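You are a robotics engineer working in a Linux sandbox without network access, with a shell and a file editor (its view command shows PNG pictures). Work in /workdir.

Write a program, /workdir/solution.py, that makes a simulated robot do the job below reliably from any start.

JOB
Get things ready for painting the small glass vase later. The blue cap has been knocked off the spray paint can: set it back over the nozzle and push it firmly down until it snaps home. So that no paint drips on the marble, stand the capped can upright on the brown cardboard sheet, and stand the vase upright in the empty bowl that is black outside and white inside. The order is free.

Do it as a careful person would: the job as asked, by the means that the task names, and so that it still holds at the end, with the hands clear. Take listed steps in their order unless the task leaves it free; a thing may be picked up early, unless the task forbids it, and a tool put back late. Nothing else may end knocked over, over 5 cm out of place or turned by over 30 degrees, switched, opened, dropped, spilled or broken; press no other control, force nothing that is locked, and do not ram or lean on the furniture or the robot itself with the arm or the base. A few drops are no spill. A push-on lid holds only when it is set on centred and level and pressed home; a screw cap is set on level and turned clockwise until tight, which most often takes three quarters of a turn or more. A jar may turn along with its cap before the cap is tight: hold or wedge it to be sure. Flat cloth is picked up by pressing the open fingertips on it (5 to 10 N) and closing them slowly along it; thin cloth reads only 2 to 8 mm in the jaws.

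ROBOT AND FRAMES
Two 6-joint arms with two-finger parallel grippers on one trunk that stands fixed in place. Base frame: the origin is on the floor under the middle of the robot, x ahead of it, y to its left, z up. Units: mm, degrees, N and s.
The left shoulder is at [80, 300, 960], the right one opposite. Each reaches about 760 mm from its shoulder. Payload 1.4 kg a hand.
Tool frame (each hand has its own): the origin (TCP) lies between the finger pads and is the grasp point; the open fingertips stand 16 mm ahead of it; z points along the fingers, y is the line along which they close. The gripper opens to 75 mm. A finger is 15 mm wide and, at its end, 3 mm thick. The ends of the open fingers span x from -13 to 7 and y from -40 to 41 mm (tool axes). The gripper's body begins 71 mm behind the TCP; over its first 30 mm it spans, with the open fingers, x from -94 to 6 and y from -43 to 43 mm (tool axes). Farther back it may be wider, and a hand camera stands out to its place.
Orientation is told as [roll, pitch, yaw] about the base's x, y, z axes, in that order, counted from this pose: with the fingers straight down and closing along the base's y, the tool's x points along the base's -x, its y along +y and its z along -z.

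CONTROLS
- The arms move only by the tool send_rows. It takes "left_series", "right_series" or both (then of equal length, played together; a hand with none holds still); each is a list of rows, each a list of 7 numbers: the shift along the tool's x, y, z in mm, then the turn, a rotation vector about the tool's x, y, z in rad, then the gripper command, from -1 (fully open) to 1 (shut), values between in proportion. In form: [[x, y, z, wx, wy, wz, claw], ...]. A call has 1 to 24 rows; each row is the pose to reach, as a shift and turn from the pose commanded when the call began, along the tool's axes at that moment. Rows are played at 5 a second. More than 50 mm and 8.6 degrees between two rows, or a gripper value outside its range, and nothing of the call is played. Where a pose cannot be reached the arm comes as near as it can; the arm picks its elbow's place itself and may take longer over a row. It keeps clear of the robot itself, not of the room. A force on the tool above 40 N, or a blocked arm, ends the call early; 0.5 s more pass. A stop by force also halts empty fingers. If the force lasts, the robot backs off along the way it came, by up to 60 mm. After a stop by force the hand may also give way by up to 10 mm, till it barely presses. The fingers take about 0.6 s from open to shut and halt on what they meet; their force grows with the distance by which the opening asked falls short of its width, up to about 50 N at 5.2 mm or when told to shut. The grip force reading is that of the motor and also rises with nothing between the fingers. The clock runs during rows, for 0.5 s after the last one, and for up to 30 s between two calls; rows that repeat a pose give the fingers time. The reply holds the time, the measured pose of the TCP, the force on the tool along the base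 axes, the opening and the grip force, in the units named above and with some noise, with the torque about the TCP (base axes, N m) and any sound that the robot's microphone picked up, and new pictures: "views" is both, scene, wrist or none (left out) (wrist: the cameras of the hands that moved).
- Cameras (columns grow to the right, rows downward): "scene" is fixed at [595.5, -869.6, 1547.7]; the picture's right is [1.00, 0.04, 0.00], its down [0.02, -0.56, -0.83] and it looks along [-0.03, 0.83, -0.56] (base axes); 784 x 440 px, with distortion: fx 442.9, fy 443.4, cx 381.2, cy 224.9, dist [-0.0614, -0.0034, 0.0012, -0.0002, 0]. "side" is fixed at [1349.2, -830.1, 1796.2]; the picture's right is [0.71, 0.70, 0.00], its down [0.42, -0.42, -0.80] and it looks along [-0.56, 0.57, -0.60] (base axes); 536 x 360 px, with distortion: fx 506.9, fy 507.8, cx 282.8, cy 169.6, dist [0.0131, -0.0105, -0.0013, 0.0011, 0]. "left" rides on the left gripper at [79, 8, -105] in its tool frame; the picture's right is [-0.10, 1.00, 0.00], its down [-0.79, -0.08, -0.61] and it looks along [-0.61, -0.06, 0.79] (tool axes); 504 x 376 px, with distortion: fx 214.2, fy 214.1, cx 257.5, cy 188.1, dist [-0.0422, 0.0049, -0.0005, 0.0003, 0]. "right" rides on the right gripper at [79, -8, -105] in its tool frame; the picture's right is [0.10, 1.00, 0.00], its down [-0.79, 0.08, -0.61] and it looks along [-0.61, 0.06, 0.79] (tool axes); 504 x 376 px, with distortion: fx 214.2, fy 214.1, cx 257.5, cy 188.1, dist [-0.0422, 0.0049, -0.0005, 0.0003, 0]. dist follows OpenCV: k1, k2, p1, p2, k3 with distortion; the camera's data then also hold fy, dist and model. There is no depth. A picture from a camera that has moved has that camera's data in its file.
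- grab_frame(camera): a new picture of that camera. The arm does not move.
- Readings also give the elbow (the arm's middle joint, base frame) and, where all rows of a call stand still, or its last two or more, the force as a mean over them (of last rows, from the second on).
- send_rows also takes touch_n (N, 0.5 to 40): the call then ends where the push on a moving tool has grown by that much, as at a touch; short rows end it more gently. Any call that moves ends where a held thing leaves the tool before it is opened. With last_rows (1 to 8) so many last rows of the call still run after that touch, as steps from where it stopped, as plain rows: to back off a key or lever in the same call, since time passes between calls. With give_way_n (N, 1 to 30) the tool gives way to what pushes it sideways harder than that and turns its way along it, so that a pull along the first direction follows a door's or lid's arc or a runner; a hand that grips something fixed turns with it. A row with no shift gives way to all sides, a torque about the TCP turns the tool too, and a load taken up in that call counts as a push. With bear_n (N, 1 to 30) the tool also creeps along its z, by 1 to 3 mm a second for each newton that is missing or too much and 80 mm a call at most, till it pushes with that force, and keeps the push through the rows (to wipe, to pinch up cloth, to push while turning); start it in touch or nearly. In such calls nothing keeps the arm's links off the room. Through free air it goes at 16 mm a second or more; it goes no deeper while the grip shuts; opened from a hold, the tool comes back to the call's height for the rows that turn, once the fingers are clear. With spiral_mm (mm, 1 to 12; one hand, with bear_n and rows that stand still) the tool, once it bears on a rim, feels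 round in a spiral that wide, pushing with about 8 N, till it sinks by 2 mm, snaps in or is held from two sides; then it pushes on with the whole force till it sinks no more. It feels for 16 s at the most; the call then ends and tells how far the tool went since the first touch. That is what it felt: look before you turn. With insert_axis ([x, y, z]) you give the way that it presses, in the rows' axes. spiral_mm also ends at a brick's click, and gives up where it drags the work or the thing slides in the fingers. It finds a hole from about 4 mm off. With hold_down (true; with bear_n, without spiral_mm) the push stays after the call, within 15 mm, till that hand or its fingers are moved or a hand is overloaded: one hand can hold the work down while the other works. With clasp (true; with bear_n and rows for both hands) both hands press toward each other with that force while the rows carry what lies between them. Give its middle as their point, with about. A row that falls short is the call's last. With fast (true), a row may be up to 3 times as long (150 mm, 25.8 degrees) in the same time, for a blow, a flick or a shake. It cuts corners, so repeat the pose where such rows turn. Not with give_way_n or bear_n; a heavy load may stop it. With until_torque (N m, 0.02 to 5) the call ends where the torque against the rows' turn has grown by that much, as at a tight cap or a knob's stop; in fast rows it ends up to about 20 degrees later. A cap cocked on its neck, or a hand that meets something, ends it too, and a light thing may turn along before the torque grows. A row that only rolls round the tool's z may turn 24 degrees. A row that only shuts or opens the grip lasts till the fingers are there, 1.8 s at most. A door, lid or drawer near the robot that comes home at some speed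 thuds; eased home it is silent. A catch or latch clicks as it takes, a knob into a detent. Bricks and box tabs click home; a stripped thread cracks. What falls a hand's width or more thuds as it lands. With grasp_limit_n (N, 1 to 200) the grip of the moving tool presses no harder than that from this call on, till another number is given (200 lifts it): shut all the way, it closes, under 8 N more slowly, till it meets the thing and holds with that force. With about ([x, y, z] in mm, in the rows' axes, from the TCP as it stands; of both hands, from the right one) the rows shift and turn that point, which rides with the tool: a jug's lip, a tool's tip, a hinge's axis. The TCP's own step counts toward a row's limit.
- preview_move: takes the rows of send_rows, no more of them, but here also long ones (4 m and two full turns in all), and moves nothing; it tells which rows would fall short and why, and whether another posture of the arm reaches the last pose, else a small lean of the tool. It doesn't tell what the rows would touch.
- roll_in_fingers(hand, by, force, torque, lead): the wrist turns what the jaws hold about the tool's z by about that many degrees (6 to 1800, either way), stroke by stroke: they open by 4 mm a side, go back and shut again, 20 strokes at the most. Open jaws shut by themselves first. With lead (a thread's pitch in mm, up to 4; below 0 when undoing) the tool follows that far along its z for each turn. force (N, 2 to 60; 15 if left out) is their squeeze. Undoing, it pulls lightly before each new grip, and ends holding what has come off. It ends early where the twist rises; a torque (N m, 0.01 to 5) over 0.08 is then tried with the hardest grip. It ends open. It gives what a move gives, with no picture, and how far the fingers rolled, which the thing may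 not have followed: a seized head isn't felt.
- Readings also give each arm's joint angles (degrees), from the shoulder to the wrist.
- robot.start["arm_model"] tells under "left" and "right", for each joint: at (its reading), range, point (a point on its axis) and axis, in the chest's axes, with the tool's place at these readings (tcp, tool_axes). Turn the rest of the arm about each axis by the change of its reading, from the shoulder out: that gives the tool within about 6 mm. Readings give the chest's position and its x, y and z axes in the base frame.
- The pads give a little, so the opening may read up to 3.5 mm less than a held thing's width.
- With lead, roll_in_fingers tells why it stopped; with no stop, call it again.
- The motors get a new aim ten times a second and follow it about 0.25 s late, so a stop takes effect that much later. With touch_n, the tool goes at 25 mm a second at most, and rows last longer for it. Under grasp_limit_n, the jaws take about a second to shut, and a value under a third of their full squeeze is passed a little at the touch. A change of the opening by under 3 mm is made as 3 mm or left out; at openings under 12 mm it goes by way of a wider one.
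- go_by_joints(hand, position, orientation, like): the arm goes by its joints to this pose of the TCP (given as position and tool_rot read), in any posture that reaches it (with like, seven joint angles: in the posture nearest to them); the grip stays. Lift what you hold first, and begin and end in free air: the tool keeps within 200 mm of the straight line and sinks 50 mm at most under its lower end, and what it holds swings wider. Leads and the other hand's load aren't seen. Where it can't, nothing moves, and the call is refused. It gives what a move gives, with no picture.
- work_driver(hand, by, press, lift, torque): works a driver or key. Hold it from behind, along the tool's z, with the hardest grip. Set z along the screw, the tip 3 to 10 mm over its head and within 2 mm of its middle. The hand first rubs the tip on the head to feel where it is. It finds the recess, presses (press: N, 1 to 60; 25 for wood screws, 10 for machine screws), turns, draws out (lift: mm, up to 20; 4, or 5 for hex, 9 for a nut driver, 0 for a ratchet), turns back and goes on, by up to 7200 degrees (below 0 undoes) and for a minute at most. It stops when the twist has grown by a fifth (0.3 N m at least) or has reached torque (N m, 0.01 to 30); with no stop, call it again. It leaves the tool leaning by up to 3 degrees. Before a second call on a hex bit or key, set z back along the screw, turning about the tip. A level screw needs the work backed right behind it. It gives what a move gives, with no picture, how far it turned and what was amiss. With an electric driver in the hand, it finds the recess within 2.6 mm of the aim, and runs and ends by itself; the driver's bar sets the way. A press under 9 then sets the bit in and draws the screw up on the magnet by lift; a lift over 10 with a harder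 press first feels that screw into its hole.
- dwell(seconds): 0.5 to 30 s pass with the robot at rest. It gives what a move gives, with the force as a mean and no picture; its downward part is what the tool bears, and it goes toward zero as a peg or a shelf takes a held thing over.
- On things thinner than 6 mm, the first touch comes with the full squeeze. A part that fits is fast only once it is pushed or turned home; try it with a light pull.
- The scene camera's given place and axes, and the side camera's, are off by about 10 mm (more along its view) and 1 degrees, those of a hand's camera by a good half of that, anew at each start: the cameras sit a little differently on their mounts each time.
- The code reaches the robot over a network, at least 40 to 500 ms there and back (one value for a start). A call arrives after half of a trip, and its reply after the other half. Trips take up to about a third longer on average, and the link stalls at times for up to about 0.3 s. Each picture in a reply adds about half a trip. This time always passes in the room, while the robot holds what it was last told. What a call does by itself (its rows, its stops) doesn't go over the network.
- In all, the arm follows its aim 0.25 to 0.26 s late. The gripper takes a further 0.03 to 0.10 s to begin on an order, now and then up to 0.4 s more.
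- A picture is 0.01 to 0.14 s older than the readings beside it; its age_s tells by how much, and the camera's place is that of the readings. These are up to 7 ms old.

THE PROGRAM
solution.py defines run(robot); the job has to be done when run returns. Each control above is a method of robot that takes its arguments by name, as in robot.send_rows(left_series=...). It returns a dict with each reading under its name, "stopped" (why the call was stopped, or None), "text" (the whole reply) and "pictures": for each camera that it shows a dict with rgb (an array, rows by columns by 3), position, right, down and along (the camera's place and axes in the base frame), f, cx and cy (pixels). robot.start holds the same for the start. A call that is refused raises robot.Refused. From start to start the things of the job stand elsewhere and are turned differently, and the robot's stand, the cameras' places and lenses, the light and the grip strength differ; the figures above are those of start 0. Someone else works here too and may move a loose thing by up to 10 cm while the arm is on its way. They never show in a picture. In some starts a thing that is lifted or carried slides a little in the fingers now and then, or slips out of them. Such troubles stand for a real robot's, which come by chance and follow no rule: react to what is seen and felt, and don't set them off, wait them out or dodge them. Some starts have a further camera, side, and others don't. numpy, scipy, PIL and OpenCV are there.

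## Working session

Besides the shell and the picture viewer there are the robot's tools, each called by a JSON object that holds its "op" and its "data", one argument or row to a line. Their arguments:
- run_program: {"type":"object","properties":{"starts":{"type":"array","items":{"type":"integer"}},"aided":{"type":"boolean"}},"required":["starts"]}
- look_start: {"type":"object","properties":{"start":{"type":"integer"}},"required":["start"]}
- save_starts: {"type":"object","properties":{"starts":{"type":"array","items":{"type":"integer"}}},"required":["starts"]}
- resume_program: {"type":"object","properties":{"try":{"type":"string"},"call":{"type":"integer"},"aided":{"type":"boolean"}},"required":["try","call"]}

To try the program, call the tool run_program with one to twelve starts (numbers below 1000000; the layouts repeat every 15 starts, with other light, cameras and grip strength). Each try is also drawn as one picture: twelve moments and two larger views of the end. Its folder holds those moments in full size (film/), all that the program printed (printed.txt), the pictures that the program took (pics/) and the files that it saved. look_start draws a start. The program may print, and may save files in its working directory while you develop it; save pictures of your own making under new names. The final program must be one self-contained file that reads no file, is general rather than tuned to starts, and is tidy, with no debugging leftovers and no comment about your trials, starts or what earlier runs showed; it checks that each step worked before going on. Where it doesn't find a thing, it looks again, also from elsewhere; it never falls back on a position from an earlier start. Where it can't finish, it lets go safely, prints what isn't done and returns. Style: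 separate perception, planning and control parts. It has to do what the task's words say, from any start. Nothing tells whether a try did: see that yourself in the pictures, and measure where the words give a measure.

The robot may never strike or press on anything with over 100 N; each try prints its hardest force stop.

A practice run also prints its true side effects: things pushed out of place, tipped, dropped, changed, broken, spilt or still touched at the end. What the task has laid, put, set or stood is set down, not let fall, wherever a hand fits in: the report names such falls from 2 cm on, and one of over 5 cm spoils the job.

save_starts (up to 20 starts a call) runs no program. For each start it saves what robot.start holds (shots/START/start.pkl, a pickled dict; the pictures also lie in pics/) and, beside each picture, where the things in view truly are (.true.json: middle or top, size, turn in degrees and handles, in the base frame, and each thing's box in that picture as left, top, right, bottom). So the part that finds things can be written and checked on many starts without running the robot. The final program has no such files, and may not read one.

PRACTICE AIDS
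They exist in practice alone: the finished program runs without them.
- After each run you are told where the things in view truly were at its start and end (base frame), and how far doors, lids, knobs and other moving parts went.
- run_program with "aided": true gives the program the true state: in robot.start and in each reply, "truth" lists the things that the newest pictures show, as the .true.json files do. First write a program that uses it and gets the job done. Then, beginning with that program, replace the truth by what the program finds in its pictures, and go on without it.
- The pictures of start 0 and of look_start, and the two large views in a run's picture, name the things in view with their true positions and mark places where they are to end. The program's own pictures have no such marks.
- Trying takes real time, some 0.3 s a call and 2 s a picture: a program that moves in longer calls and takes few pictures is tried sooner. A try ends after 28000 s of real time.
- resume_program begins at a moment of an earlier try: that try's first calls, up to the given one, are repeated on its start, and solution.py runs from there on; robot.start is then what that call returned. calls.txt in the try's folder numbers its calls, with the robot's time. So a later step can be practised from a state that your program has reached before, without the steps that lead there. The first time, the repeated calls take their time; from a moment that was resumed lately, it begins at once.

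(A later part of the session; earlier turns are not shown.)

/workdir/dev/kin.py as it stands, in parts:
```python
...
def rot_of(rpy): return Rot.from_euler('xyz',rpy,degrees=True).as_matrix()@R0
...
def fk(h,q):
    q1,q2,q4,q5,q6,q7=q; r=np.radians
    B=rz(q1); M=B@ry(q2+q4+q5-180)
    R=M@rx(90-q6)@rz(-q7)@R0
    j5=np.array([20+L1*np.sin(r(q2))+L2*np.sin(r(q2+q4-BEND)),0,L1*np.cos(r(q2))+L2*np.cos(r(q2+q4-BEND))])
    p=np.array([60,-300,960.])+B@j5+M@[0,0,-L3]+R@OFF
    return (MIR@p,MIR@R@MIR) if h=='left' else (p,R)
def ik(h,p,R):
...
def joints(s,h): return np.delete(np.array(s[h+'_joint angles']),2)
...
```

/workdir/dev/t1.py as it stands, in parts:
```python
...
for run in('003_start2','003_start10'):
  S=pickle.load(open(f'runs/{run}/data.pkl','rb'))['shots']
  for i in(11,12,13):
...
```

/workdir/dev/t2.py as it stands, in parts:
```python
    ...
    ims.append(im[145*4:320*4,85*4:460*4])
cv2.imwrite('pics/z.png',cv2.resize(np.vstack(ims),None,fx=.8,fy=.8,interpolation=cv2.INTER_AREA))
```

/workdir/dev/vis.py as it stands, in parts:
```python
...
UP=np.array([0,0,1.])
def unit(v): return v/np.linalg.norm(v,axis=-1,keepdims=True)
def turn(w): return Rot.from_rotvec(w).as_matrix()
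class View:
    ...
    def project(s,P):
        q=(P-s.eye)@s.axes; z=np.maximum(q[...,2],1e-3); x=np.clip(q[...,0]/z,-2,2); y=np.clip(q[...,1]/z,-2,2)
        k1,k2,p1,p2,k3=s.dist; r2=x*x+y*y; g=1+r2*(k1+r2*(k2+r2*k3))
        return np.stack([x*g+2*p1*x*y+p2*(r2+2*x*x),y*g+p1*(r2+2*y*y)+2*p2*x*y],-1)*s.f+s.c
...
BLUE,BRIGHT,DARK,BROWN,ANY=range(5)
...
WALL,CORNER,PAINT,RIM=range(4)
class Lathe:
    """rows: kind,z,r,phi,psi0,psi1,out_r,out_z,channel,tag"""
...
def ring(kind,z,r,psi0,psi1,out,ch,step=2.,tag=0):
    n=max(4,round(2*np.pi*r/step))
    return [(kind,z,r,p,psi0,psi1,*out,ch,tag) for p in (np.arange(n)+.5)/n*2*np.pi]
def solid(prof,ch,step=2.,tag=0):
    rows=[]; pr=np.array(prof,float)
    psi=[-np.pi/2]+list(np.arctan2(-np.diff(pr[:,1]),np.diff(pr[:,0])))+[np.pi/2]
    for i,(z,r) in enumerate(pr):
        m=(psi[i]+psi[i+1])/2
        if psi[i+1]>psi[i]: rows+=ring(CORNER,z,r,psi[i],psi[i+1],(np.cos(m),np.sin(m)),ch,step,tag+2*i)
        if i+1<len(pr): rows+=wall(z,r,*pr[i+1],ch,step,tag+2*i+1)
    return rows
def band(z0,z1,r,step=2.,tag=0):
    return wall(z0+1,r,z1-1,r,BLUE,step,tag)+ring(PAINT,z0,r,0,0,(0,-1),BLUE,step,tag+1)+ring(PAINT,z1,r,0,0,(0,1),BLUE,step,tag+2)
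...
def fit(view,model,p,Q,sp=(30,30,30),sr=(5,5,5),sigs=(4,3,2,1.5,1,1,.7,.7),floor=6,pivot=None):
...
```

```bash
cd /workdir; cat >> dev/vis.py <<'E'
class Group:
    def __init__(s,parts): s.parts=parts; s.ch=np.concatenate([m.ch for m,p in parts]); s.tag=np.concatenate([m.tag+100*i for i,(m,p) in enumerate(parts)])
    def outline(s,eye):
        o=[m.outline(eye-p) for m,p in s.parts]
        return (np.concatenate([a[0]+p for a,(m,p) in zip(o,s.parts)]),)+tuple(np.concatenate([a[k] for a in o]) for k in(1,2,3))
FINGER=[(-38,0,-24),(-5.5,0,13),(7.3,0,15.5),(7.3,2.9,12),(7.3,7.2,-13.3),(7.3,25,-55.3),(7.3,25.1,-63)]
class Fingers:
    def __init__(s,h,opening):
        m=1 if h=='left' else -1; P=[];T=[];O=[]
        for side,line,sg in((-m,FINGER+[(-18.5,25.1,-63)],1),(m,FINGER[:-1]+[(7.3,25,-72)],1),(m,[(7.4,-3,-65.1),(7.4,-25,-65.1)],-1)):
            line=np.array(line,float)
            for a,b in zip(line,line[1:]):
                n=max(1,int(np.linalg.norm(b-a)/2.5))
                for t in (np.arange(n)+.5)/n:
                    p=a+t*(b-a)+[0,opening/2,0]; k=np.array([1,side,1])
                    P.append(p*k);T.append((b-a)*k);O.append(-sg*np.cross(p-[79,0,-105],b-a)*k)
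        s.P,s.T,s.O=map(np.array,(P,T,O)); s.ch=np.full(len(P),DARK)
    def outline(s,eye): return s.P,s.T,s.O,np.ones(len(s.P),bool)
def mount(pic,read,h):
    from kin import rot_of
    v=View(pic); p=np.array(read[h+'_position']); R=rot_of(read[h+'_tool_rot'])
    v.eye=(v.eye-p)@R; v.axes=R.T@v.axes
    f=max((fit(v,Fingers(h,read[h+'_opening']),np.array([-.6,0,.8])*k,np.eye(3),(10,10,10),(.6,.6,.6),sigs=(12,8,6,4,3,2,1.5,1,1),pivot=(79,0,-105)) for k in(-12,0,12)),key=lambda f:f['sup'])
    return (v.eye-f['p'])@f['Q'],f['Q'].T@v.axes,f
def hand_view(pic,read,h,mt):
    from kin import rot_of
    v=View(pic); p=np.array(read[h+'_position']); R=rot_of(read[h+'_tool_rot'])
    v.eye=p+R@mt[0]; v.axes=R@mt[1]; return v
E
cat > dev/t4.py <<'E'
import sys; sys.path.insert(0,'/workdir/dev')
import pickle,json
from vis import *
from kin import *
np.set_printoptions(precision=1,suppress=True,linewidth=160)
def models(x):
    can=Lathe(band(x[0],x[1],x[4],tag=0)+band(x[2],x[3],x[4],tag=3))
    cap=Lathe(solid([(0,x[5]),(x[6],x[7]),(x[8],x[9])],BLUE))
    bowl=Lathe(ring(RIM,x[10],x[11],0,0,(1,0),BRIGHT,step=4))
    return can,cap,bowl
x=np.array([7,23.5,123,143,32.4,34,43,33.8,46,31,67,73.5]); x0=x.copy(); xs=np.array([3,3,3,3,1,.5,1,.5,.5,1,2,2.])
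def group(x,th):
    return Group([(m,np.r_[th[n]['centre'][:2],910.]) for m,n in zip(models(x),('spray paint can','lid','cereal bowl')) if n in th])
items=[]
for r in('003_start2','003_start10','005_start12','005_start13','005_start14'):
    S=pickle.load(open(f'runs/{r}/data.pkl','rb'))['shots']; mt={}
    for s in S:
        if s['tag']=='open': mt[s['cam']]=mount(s['pic'],s['read'],s['cam']); print(r,s['cam'],mt[s['cam']][2]['sup'],end='; ')
    for i,s in enumerate(S):
        if s['cam'] in mt and not s['tag'].startswith(('open','half','shut','g')): items.append(dict(v=hand_view(s['pic'],s['read'],s['cam'],mt[s['cam']]),th=s['truth'],name=f"{r} {i} {s['cam']} {s['tag']}",s=s,run=r,i=i))
for s in range(40):
    d=pickle.load(open(f'shots/{s}/start.pkl','rb'))
    for c in('scene','side'):
        if c in d['pictures']: items.append(dict(v=View(d['pictures'][c]),th={t['name']:t for t in json.load(open(f'shots/{s}/pics/000_{c}.true.json'))['things']},name=f'{s} {c}'))
for it in items:
    v=it['v']; g=group(x,it['th']); hand='s' in it; best=None
    for a in((-5,-2.5,0,2.5,5) if hand else (-1.2,0,1.2)):
      for b in((-3,0,3) if hand else (-1.2,0,1.2)):
        Q=turn(v.axes@np.radians([a,b,0])); f=fit(v,g,v.eye-Q@v.eye,Q,(15,15,15),(4,4,4) if hand else (1.5,1.5,1.5),sigs=(6,4,3,2,1.5,1),pivot=v.eye)
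        if f and(best is None or f['n']>best['n']): best=f
    it['f']=best
items=[it for it in items if it['f'] and it['f']['sup']>.5]
for k in range(6):
    A=np.diag(1/xs**2); b=-(x-x0)/xs**2
    for it in items:
        v=it['v']; g=group(x,it['th']); f=it['f']=fit(v,g,it['f']['p'],it['f']['Q'],(15,15,15),(4,4,4),sigs=(1.5,1,.7),pivot=v.eye)
        eye=(v.eye-f['p'])@f['Q']; Sx=[]
        for j in range(len(x)):
            P=group(x+np.eye(len(x))[j]*1e-3,it['th']).outline(eye)[0]
            Sx.append(((v.project(P[f['idx']]@f['Q'].T+f['p'])-v.project(g.outline(eye)[0][f['idx']]@f['Q'].T+f['p']))*f['nrm']).sum(-1)/1e-3 if len(P)==len(g.ch) else 0*f['r'])
        Sx=np.array(Sx).T; J,w=f['J'],f['w']; H=J.T@(J*w[:,None])+np.diag(1/np.r_[15,15,15,.07,.07,.07]**2); B=J.T@(Sx*w[:,None])
        A+=Sx.T@(Sx*w[:,None])-B.T@np.linalg.solve(H,B); b+=Sx.T@(w*f['r'])
    x=x+np.linalg.solve(A,b); print(np.round(x,2).tolist(),np.mean([it['f']['sup'] for it in items]),len(items))
for it in items:
    if 's' in it:
        f=it['f']; h=it['s']['cam']; rd=it['s']['read']; p=np.array(rd[h+'_position']); R=rot_of(rd[h+'_tool_rot'])
        print(f"{it['name'][4:]:38s} {f['sup']:.2f} tcp",(p-f['p'])@f['Q']-p,'rot tool',np.degrees(R.T@Rot.from_matrix(f['Q'].T).as_rotvec()),joints(rd,h).round())
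pickle.dump([(it.get('run'),it.get('i'),it['name'],it['f']['p'],it['f']['Q'],it['v'].eye,it['v'].axes) for it in items],open('dev/poses.pkl','wb'))
E
time python3 dev/t4.py
```

```text
003_start2 right 0.8120300751879699; 003_start2 left 0.7218045112781954; 003_start10 right 0.7443609022556391; 003_start10 left 0.7293233082706767; 005_start12 right 0.8421052631578947; 005_start12 left 0.8045112781954887; 005_start13 right 0.8195488721804511; 005_start13 left 0.8045112781954887; 005_start14 right 0.8345864661654135; 005_start14 left 0.8120300751879699; [7.44, 24.39, 126.29, 145.76, 32.64, 33.77, 42.81, 32.77, 46.21, 30.41, 67.48, 73.74] 0.799017353046357 130
[7.62, 24.67, 127.63, 147.12, 32.76, 33.72, 42.6, 32.54, 46.2, 30.32, 67.77, 73.85] 0.8539036354430249 130
[7.72, 24.79, 128.12, 147.66, 32.81, 33.73, 42.53, 32.53, 46.21, 30.36, 67.92, 73.89] 0.8607002749318774 130
[7.78, 24.85, 128.31, 147.88, 32.83, 33.74, 42.49, 32.54, 46.22, 30.39, 68.0, 73.91] 0.8611684465189773 130
[7.82, 24.9, 128.41, 147.98, 32.85, 33.74, 42.48, 32.55, 46.25, 30.39, 68.04, 73.92] 0.8613991546671129 130
[7.84, 24.92, 128.44, 148.02, 32.85, 33.74, 42.47, 32.56, 46.26, 30.4, 68.05, 73.92] 0.8613421031101206 130
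start2 6 right look0                   0.87 tcp [ 0.5 -2.8 -7.6] rot tool [ 2.   3.  -0.6] [  0. -13.  80.  80.  90.   0.]
start2 7 left look0                    0.91 tcp [-4.  -0.2  7.4] rot tool [ 0.6 -1.5  1.5] [ -0. -13.  80.  79.  90.   0.]
start2 9 right look1                   0.85 tcp [ 4.5 -9.3 -6.3] rot tool [ 2.1  3.1 -0.5] [ 30. -13.  81.  79.  90.   0.]
start2 10 left look1                   0.88 tcp [-3.2 -2.3  6.5] rot tool [ 0.5 -1.4  1.5] [ 25. -13.  81.  79.  90.   0.]
start2 11 right spray paint can far    0.98 tcp [  3.3  -5.6 -10.6] rot tool [ 2.1  3.2 -0.4] [19. -1. 84. 47. 90.  0.]
start2 12 right spray paint can mid    0.97 tcp [  5.1  -0.9 -13.8] rot tool [ 2.2  3.4 -0.1] [ 18.  -8. 122.  -4.  90.  -0.]
start2 13 right spray paint can near   0.83 tcp [  5.4  -2.4 -14.6] rot tool [ 2.2  3.3 -0.1] [ 18.   6. 115. -11.  90.  -0.]
start2 14 left bud vase far            0.86 tcp [-5.6 -0.5  7.3] rot tool [ 0.5 -1.3  1.7] [ 14. -23. 106.  47.  90.  -0.]
start2 15 left bud vase mid            0.76 tcp [-8.5  1.4  9.3] rot tool [ 0.6 -0.8  1.8] [ 14. -32. 146.  -9.  90.  -0.]
start2 17 left bowl                    0.91 tcp [-5.6  0.3  5.6] rot tool [ 0.6 -1.4  1.6] [10. 13. 68. 50. 90.  0.]
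start2 18 left cap                     0.91 tcp [-3.3 -0.4  4.4] rot tool [ 0.4 -1.2  1.7] [32.  8. 79. 49. 90. -0.]
start10 6 right look0                  0.73 tcp [ 0.5  1.5 -5.9] rot tool [-0.4  3.   2.1] [  0. -13.  80.  79.  90.  -0.]
start10 7 left look0                   0.83 tcp [-1.3  0.8 13.2] rot tool [-0.2 -3.5  0.4] [  0. -13.  80.  79.  90.   0.]
start10 9 right look1                  0.77 tcp [-0.3 -5.3 -6.4] rot tool [-0.2  3.1  2.1] [ 30. -12.  80.  79.  90.  -0.]
start10 10 left look1                  0.87 tcp [-1.2 -4.6 11.2] rot tool [-0.1 -3.7  0.3] [ 25. -13.  81.  79.  90.  -0.]
start10 11 right spray paint can far   0.97 tcp [  2.   -4.  -10.4] rot tool [-0.1  3.4  2.2] [17. 13. 69. 48. 90. -0.]
start10 12 right spray paint can mid   0.98 tcp [  4.5  -2.7 -14.1] rot tool [-0.   3.7  1.9] [ 18.   7. 108.  -4.  90.  -0.]
start10 13 right spray paint can near  0.96 tcp [  5.1  -3.4 -13.9] rot tool [-0.2  3.8  1.9] [18. 20. 98. -8. 90.  0.]
start10 14 left bud vase far           0.79 tcp [-6.  -1.2 14.6] rot tool [-0.1 -3.4  0.2] [ 13. -16. 102.  44.  90.  -0.]
start10 15 left bud vase mid           0.64 tcp [-4.3  5.  16.9] rot tool [ 2.  -3.6  0.6] [ 13. -23. 142. -14.  90.  -0.]
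start10 17 left bowl                   0.96 tcp [-5.3 -2.7 12.2] rot tool [-0.1 -3.6  0.1] [18. 27. 48. 55. 90.  0.]
start10 18 left cap                    0.92 tcp [-4.4 -5.6 12.3] rot tool [-0.1 -3.5  0.3] [32.  8. 78. 50. 90.  0.]
start12 8 right look                   0.88 tcp [ 0.9 -1.9 -3.1] rot tool [0.4 1.4 0.8] [20.  2. 71. 77. 90.  0.]
start12 9 left look                    0.82 tcp [-1.8 -3.  10.1] rot tool [ 0.2 -4.3 -0.6] [20.  2. 72. 76. 90.  0.]
start12 10 right lid                   0.83 tcp [ 0.5 -3.1 -4.7] rot tool [0.5 1.7 0.8] [34.  2. 84. 60. 90.  0.]
start12 11 right lid                   0.76 tcp [-0.1 -3.8 -5.8] rot tool [0.2 1.8 0.5] [ 34.  -1. 106.  30.  90.  -0.]
start12 12 right lid                   0.63 tcp [ 0.4 -4.7 -6. ] rot tool [0.2 1.7 0.5] [ 34.   4. 115.  12.  90.   0.]
start12 13 left bud vase               0.83 tcp [-3.1 -1.4 11.9] rot tool [ 0.4 -4.2 -0.5] [ 12. -20.  97.  69.  90.   0.]
start12 14 left bud vase               0.92 tcp [-4.6 -0.9 14.5] rot tool [ 0.5 -4.2 -0.5] [ 12. -22. 111.  46.  90.   0.]
start12 15 left bud vase               0.84 tcp [-6.2  0.5 16.3] rot tool [ 0.5 -4.1 -0.5] [ 11. -29. 130.  24.  90.  -0.]
start12 16 left bud vase               0.73 tcp [-9.2  2.7 19. ] rot tool [ 0.5 -4.1 -0.7] [ 12. -36. 149.  -3.  90.   0.]
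start12 17 left cereal bowl            0.95 tcp [-6.6 -0.2 14.7] rot tool [-0.  -4.2 -0.7] [14. 11. 74. 44. 90.  0.]
start13 8 right look                   0.82 tcp [ 1.5 -2.8 -4.5] rot tool [-0.8  1.9 -0.6] [20.  2. 72. 76. 90.  0.]
start13 9 left look                    0.65 tcp [3.8 4.8 1.1] rot tool [0.8 1.5 0. ] [20.  2. 72. 76. 90.  0.]
start13 10 right lid                   0.82 tcp [ 2.1 -5.3 -6.1] rot tool [-0.8  2.2 -0.6] [27. 37. 34. 73. 90.  0.]
start13 11 right lid                   0.78 tcp [ 2.1 -4.4 -8.4] rot tool [-0.7  2.5 -0.8] [26. 28. 69. 38. 90. -0.]
start13 12 right lid                   0.63 tcp [ 2.2 -3.6 -8.9] rot tool [-0.6  2.  -0.9] [26. 32. 78. 21. 90.  0.]
start13 13 left bud vase               0.63 tcp [ 1.3 -0.7  0.4] rot tool [ 0.6  1.5 -0.1] [19.  7. 74. 65. 90.  0.]
start13 14 left bud vase               0.60 tcp [ 1.   1.3 -3.1] rot tool [0.8 1.4 0.1] [19.  6. 87. 42. 90.  0.]
start13 15 left bud vase               0.51 tcp [ 0.5  0.5 -2.9] rot tool [0.7 1.6 0. ] [ 19.  -0. 109.  17.  90.  -0.]
start13 17 left cereal bowl            0.75 tcp [ 0.1 -0.5 -5.8] rot tool [ 0.8  1.3 -0. ] [10. 44. 26. 62. 90. -0.]
start14 8 right look                   0.86 tcp [-1.   0.1 -1.5] rot tool [0.9 0.6 3. ] [20.  2. 72. 76. 90.  0.]
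start14 9 left look                    0.75 tcp [1.8 0.6 1.6] rot tool [-1.5  0.3  2.9] [20.  2. 71. 77. 90.  0.]
start14 10 right lid                   0.86 tcp [-1.  -1.  -2.8] rot tool [1.  0.9 3. ] [36. 17. 65. 62. 90.  0.]
start14 11 right lid                   0.80 tcp [-2.2 -0.1 -4. ] rot tool [0.9 1.1 2.7] [36. 14. 88. 32. 90. -0.]
start14 12 right lid                   0.68 tcp [-1.5 -0.8 -4.5] rot tool [0.9 0.7 2.8] [36. 18. 97. 15. 90. -0.]
start14 13 left bud vase               0.65 tcp [1.7 0.6 1.3] rot tool [-1.1  0.3  3.2] [ 15. -20.  97.  69.  90.   0.]
start14 14 left bud vase               0.75 tcp [0.7 0.6 0.2] rot tool [-1.   0.4  3.2] [ 15. -22. 111.  46.  90.   0.]
start14 15 left bud vase               0.66 tcp [-0.5  1.5 -0.4] rot tool [-0.9  0.2  3. ] [ 15. -29. 130.  24.  90.  -0.]
start14 16 left bud vase               0.53 tcp [ 0.5  1.6 -1.2] rot tool [-0.6  0.3  2.8] [ 15. -36. 149.  -3.  90.  -0.]
start14 17 left cereal bowl            0.96 tcp [-0.2 -1.7 -1. ] rot tool [-1.   0.2  3. ] [15. 21. 62. 48. 90.  0.]
real	0m56.268s
user	0m55.979s
sys	0m0.404s
```

```bash
cd /workdir; cat > dev/t5.py <<'E'
import sys; sys.path.insert(0,'/workdir/dev')
import pickle
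from vis import *
from kin import *
from scipy.optimize import least_squares
np.set_printoptions(precision=1,suppress=True,linewidth=160)
P=[p for p in pickle.load(open('dev/poses.pkl','rb')) if p[0]]
for run in sorted({p[0] for p in P}):
    S=pickle.load(open(f'runs/{run}/data.pkl','rb'))['shots']
    for h in('left','right'):
        D=[]
        for _,i,name,fp,fQ,_,_ in [p for p in P if p[0]==run and S[p[1]]['cam']==h]:
            rd=S[i]['read']; p=np.array(rd[h+'_position']); R=rot_of(rd[h+'_tool_rot'])
            D.append((ik(h,p,R),(p-fp)@fQ,fQ.T@R))
        def res(x):
            r=[]
            for q,p,R in D:
                a,B=fk(h,q+x[:6]); r.append(np.r_[(p-a)/1.5,np.degrees(Rot.from_matrix(B.T@R).as_rotvec()-np.radians(x[6:]))/.25])
            return np.r_[np.ravel(r),x[:6]/3,x[6:]/.3]
        o=least_squares(res,np.zeros(9),loss='soft_l1'); r=res(o.x)[:-9].reshape(-1,6)*[1.5,1.5,1.5,.25,.25,.25]
        print(run,h,len(D),o.x,'rms',np.sqrt((r**2).mean(0)))
E
python3 dev/t5.py
cat > dev/t6.py <<'E'
import sys; sys.path.insert(0,'/workdir/dev')
import pickle
from vis import *
P={(p[0],p[1]):p for p in pickle.load(open('dev/poses.pkl','rb')) if p[0]}
ims=[]
def rect(run,i,name,w=45,H=130,k=6):
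    s=pickle.load(open(f'runs/{run}/data.pkl','rb'))['shots'][i]; _,_,_,fp,fQ,eye,axes=P[run,i]
    v=View(s['pic']); v.eye=(eye-fp)@fQ; v.axes=fQ.T@axes
    c=np.r_[s['truth'][name]['centre'][:2],910.]; e=unit(np.cross(UP,v.eye-c))
    a,z=np.meshgrid(np.arange(-w*k,w*k)/k,(H-8)-np.arange(H*k)/k)
    im=cv2.remap(s['pic']['rgb'],v.project(c+a[...,None]*e+z[...,None]*UP).astype(np.float32),None,cv2.INTER_CUBIC)[...,::-1].copy()
    for zz in range(0,H-8,10): cv2.putText(im,f'-{zz}',(0,int((H-8-zz)*k)+4),0,.45,(0,255,255),1)
    for aa in range(-40,41,10): cv2.line(im,((aa+w)*k,0),((aa+w)*k,10),(0,255,255))
    print(v.eye-c); return im
ims=[rect('005_start12',16,'bud vase'),rect('005_start14',16,'bud vase'),rect('003_start2',15,'bud vase')]
cv2.imwrite('pics/z.png',np.hstack(ims))
E
python3 dev/t6.py
```

```text
003_start10 left 6 [ 0.6 -2.3  0.5 -1.6  0.5  0.1 -0.  -0.1 -0. ] rms [1.9 3.8 4.4 0.8 0.1 0.2]
003_start10 right 5 [-0.8  2.2 -1.8  2.5 -0.7  1.5 -0.1  0.4  0. ] rms [0.7 2.3 1.8 0.1 0.3 0.1]
003_start2 left 6 [ 0.  -1.2 -0.2  0.2 -0.6 -1.5 -0.1 -0.1  0. ] rms [3.1 1.7 2.9 0.1 0.2 0.1]
003_start2 right 5 [ 0.3  2.5 -1.7  2.3  2.4 -0.1 -0.   0.1  0. ] rms [0.8 2.8 1.4 0.1 0.1 0.1]
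005_start12 left 6 [ 0.1 -3.3  1.  -1.8 -0.2  0.6  0.  -0.1 -0. ] rms [3.4 2.1 4.5 0.2 0.1 0.1]
005_start12 right 4 [-0.5  0.8 -0.4  1.1 -0.   0.3 -0.   0.1  0. ] rms [0.7 0.6 0.5 0.2 0.2 0.1]
005_start13 left 5 [-0.3  1.2 -1.4  1.4 -0.8 -0.3  0.1  0.3 -0. ] rms [1.8 2.4 1.4 0.1 0.1 0.1]
005_start13 right 4 [-0.8  1.5 -1.3  1.5 -1.1 -1.4 -0.1  0.3  0. ] rms [0.5 0.9 1.  0.  0.3 0.1]
005_start14 left 6 [ 1.   0.3 -0.2  0.2  1.6 -2.4 -0.1  0.1  0. ] rms [0.7 0.8 1.1 0.2 0.1 0.2]
005_start14 right 4 [ 0.1  0.3 -0.1  0.6  0.9  3.   0.  -0.   0. ] rms [0.4 0.4 0.6 0.1 0.2 0.1]
[-136.82178782   84.85629834   75.7893501 ]
[-181.93069519   57.96366875   57.15929699]
[-247.4397329    74.02135845   79.13625914]
```

View /workdir/pics/z.png

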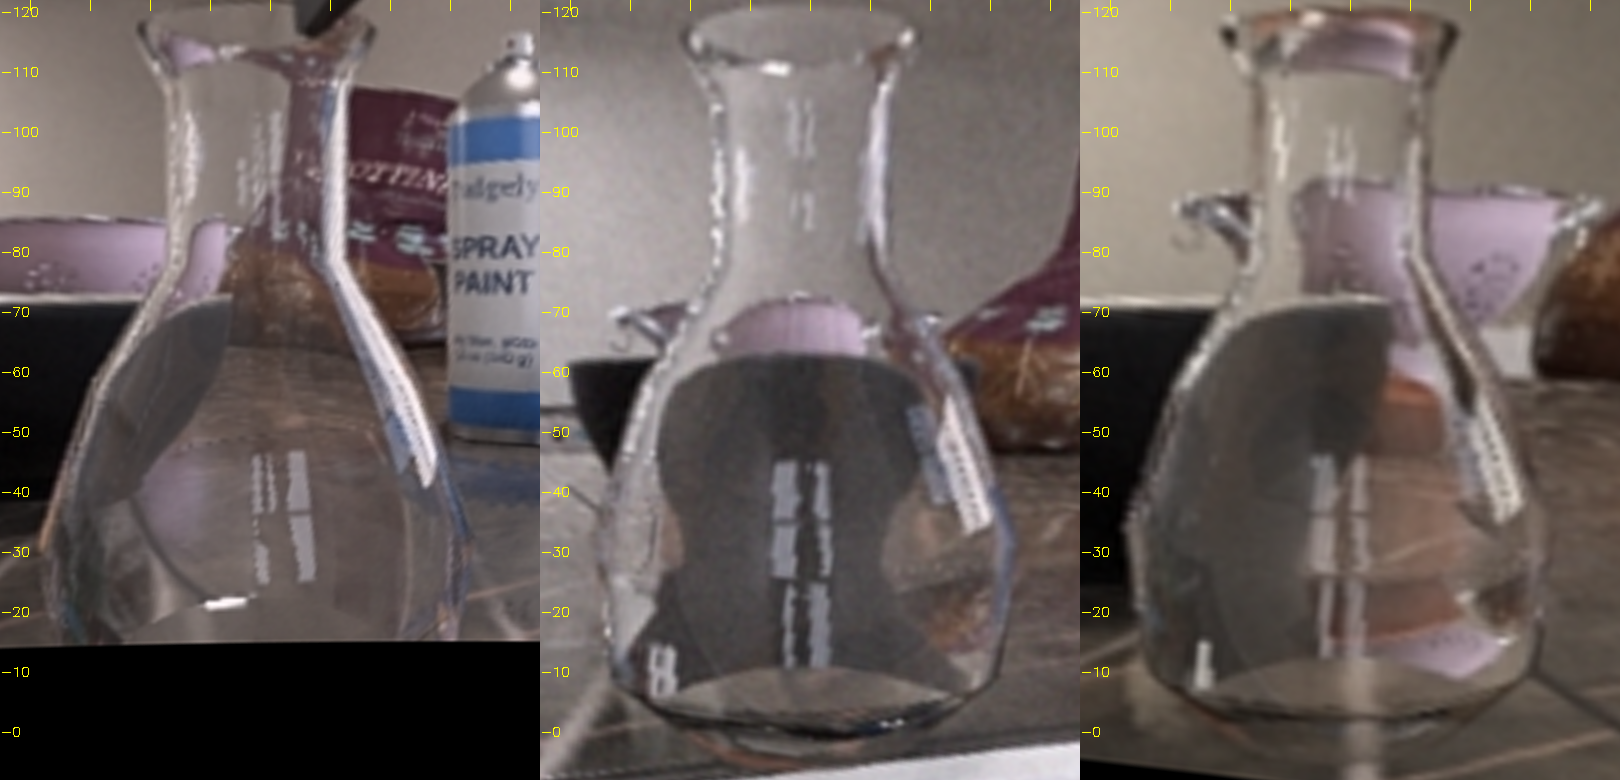

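```bash
cd /workdir; sed -i 's/r.append(np.r_\[(p-a)\/1.5,np.degrees(Rot.from_matrix(B.T@R).as_rotvec()-np.radians(x\[6:\]))\/.25\])/r.append(np.r_[(p-a-x[9:])\/1.,np.degrees(Rot.from_matrix(B.T@R).as_rotvec()-np.radians(x[6:9]))\/.2])/; s/return np.r_\[np.ravel(r),x\[:6\]\/3,x\[6:\]\/.3\]/return np.r_[np.ravel(r),x[:6]\/[1,1,1,3,3,3],x[6:9]\/.3,x[9:]\/15]/; s/np.zeros(9)/np.zeros(12)/; s/res(o.x)\[:-9\].reshape(-1,6)\*\[1.5,1.5,1.5,.25,.25,.25\]/res(o.x)[:-12].reshape(-1,6)*[1,1,1,.2,.2,.2]/' dev/t5.py; python3 dev/t5.py
```

```text
003_start10 left 6 [  0.1   0.5  -0.8  -2.8   0.1  -0.2   0.   -0.4   0.  -14.7   1.1   3.8] rms [1.7 2.3 1.1 0.8 0.1 0.1]
003_start10 right 5 [-0.4  0.1  0.2  3.1 -0.6  1.8  0.1 -0.  -0.  11.9 -0.4 -0. ] rms [0.5 0.3 0.3 0.1 0.3 0.1]
003_start2 left 6 [ -0.4   0.4   0.2  -1.7  -0.8  -1.9   0.1  -0.2  -0.  -11.7  -0.4   6.4] rms [0.8 0.9 0.9 0.1 0.2 0.1]
003_start2 right 5 [ 0.7 -0.   0.3  2.9  2.6  0.2  0.  -0.  -0.  12.4  1.4 -1. ] rms [0.3 1.2 0.4 0.2 0.1 0.1]
005_start12 left 6 [ -0.    0.1  -0.2  -4.   -0.3   0.6   0.   -0.1  -0.  -17.9   4.    3.1] rms [0.8 0.9 0.3 0.2 0.1 0.1]
005_start12 right 4 [-0.2  0.3  0.6  0.7  0.1  0.5  0.  -0.   0.   3.4 -0.2  2.5] rms [0.4 0.3 0.3 0.1 0.2 0.1]
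005_start13 left 5 [ 0.4  1.4 -0.3  0.6 -0.4  0.3  0.  -0.1 -0.   1.   5.3  6.9] rms [1.1 1.8 0.8 0.1 0.1 0.1]
005_start13 right 4 [-0.3  0.4  0.   1.7 -0.9 -1.  -0.  -0.  -0.   7.  -1.   0. ] rms [0.1 0.7 0.3 0.1 0.2 0.1]
005_start14 left 6 [ 0.8  0.2  0.7 -0.3  1.6 -2.5 -0.  -0.2  0.   0.4 -1.3  4.5] rms [0.5 0.5 0.6 0.2 0.1 0.1]
005_start14 right 4 [-0.1  0.5  0.1  0.3  0.8  2.8  0.  -0.1  0.  -1.6  0.9  1.7] rms [0.4 0.5 0.4 0.1 0.2 0.1]
```

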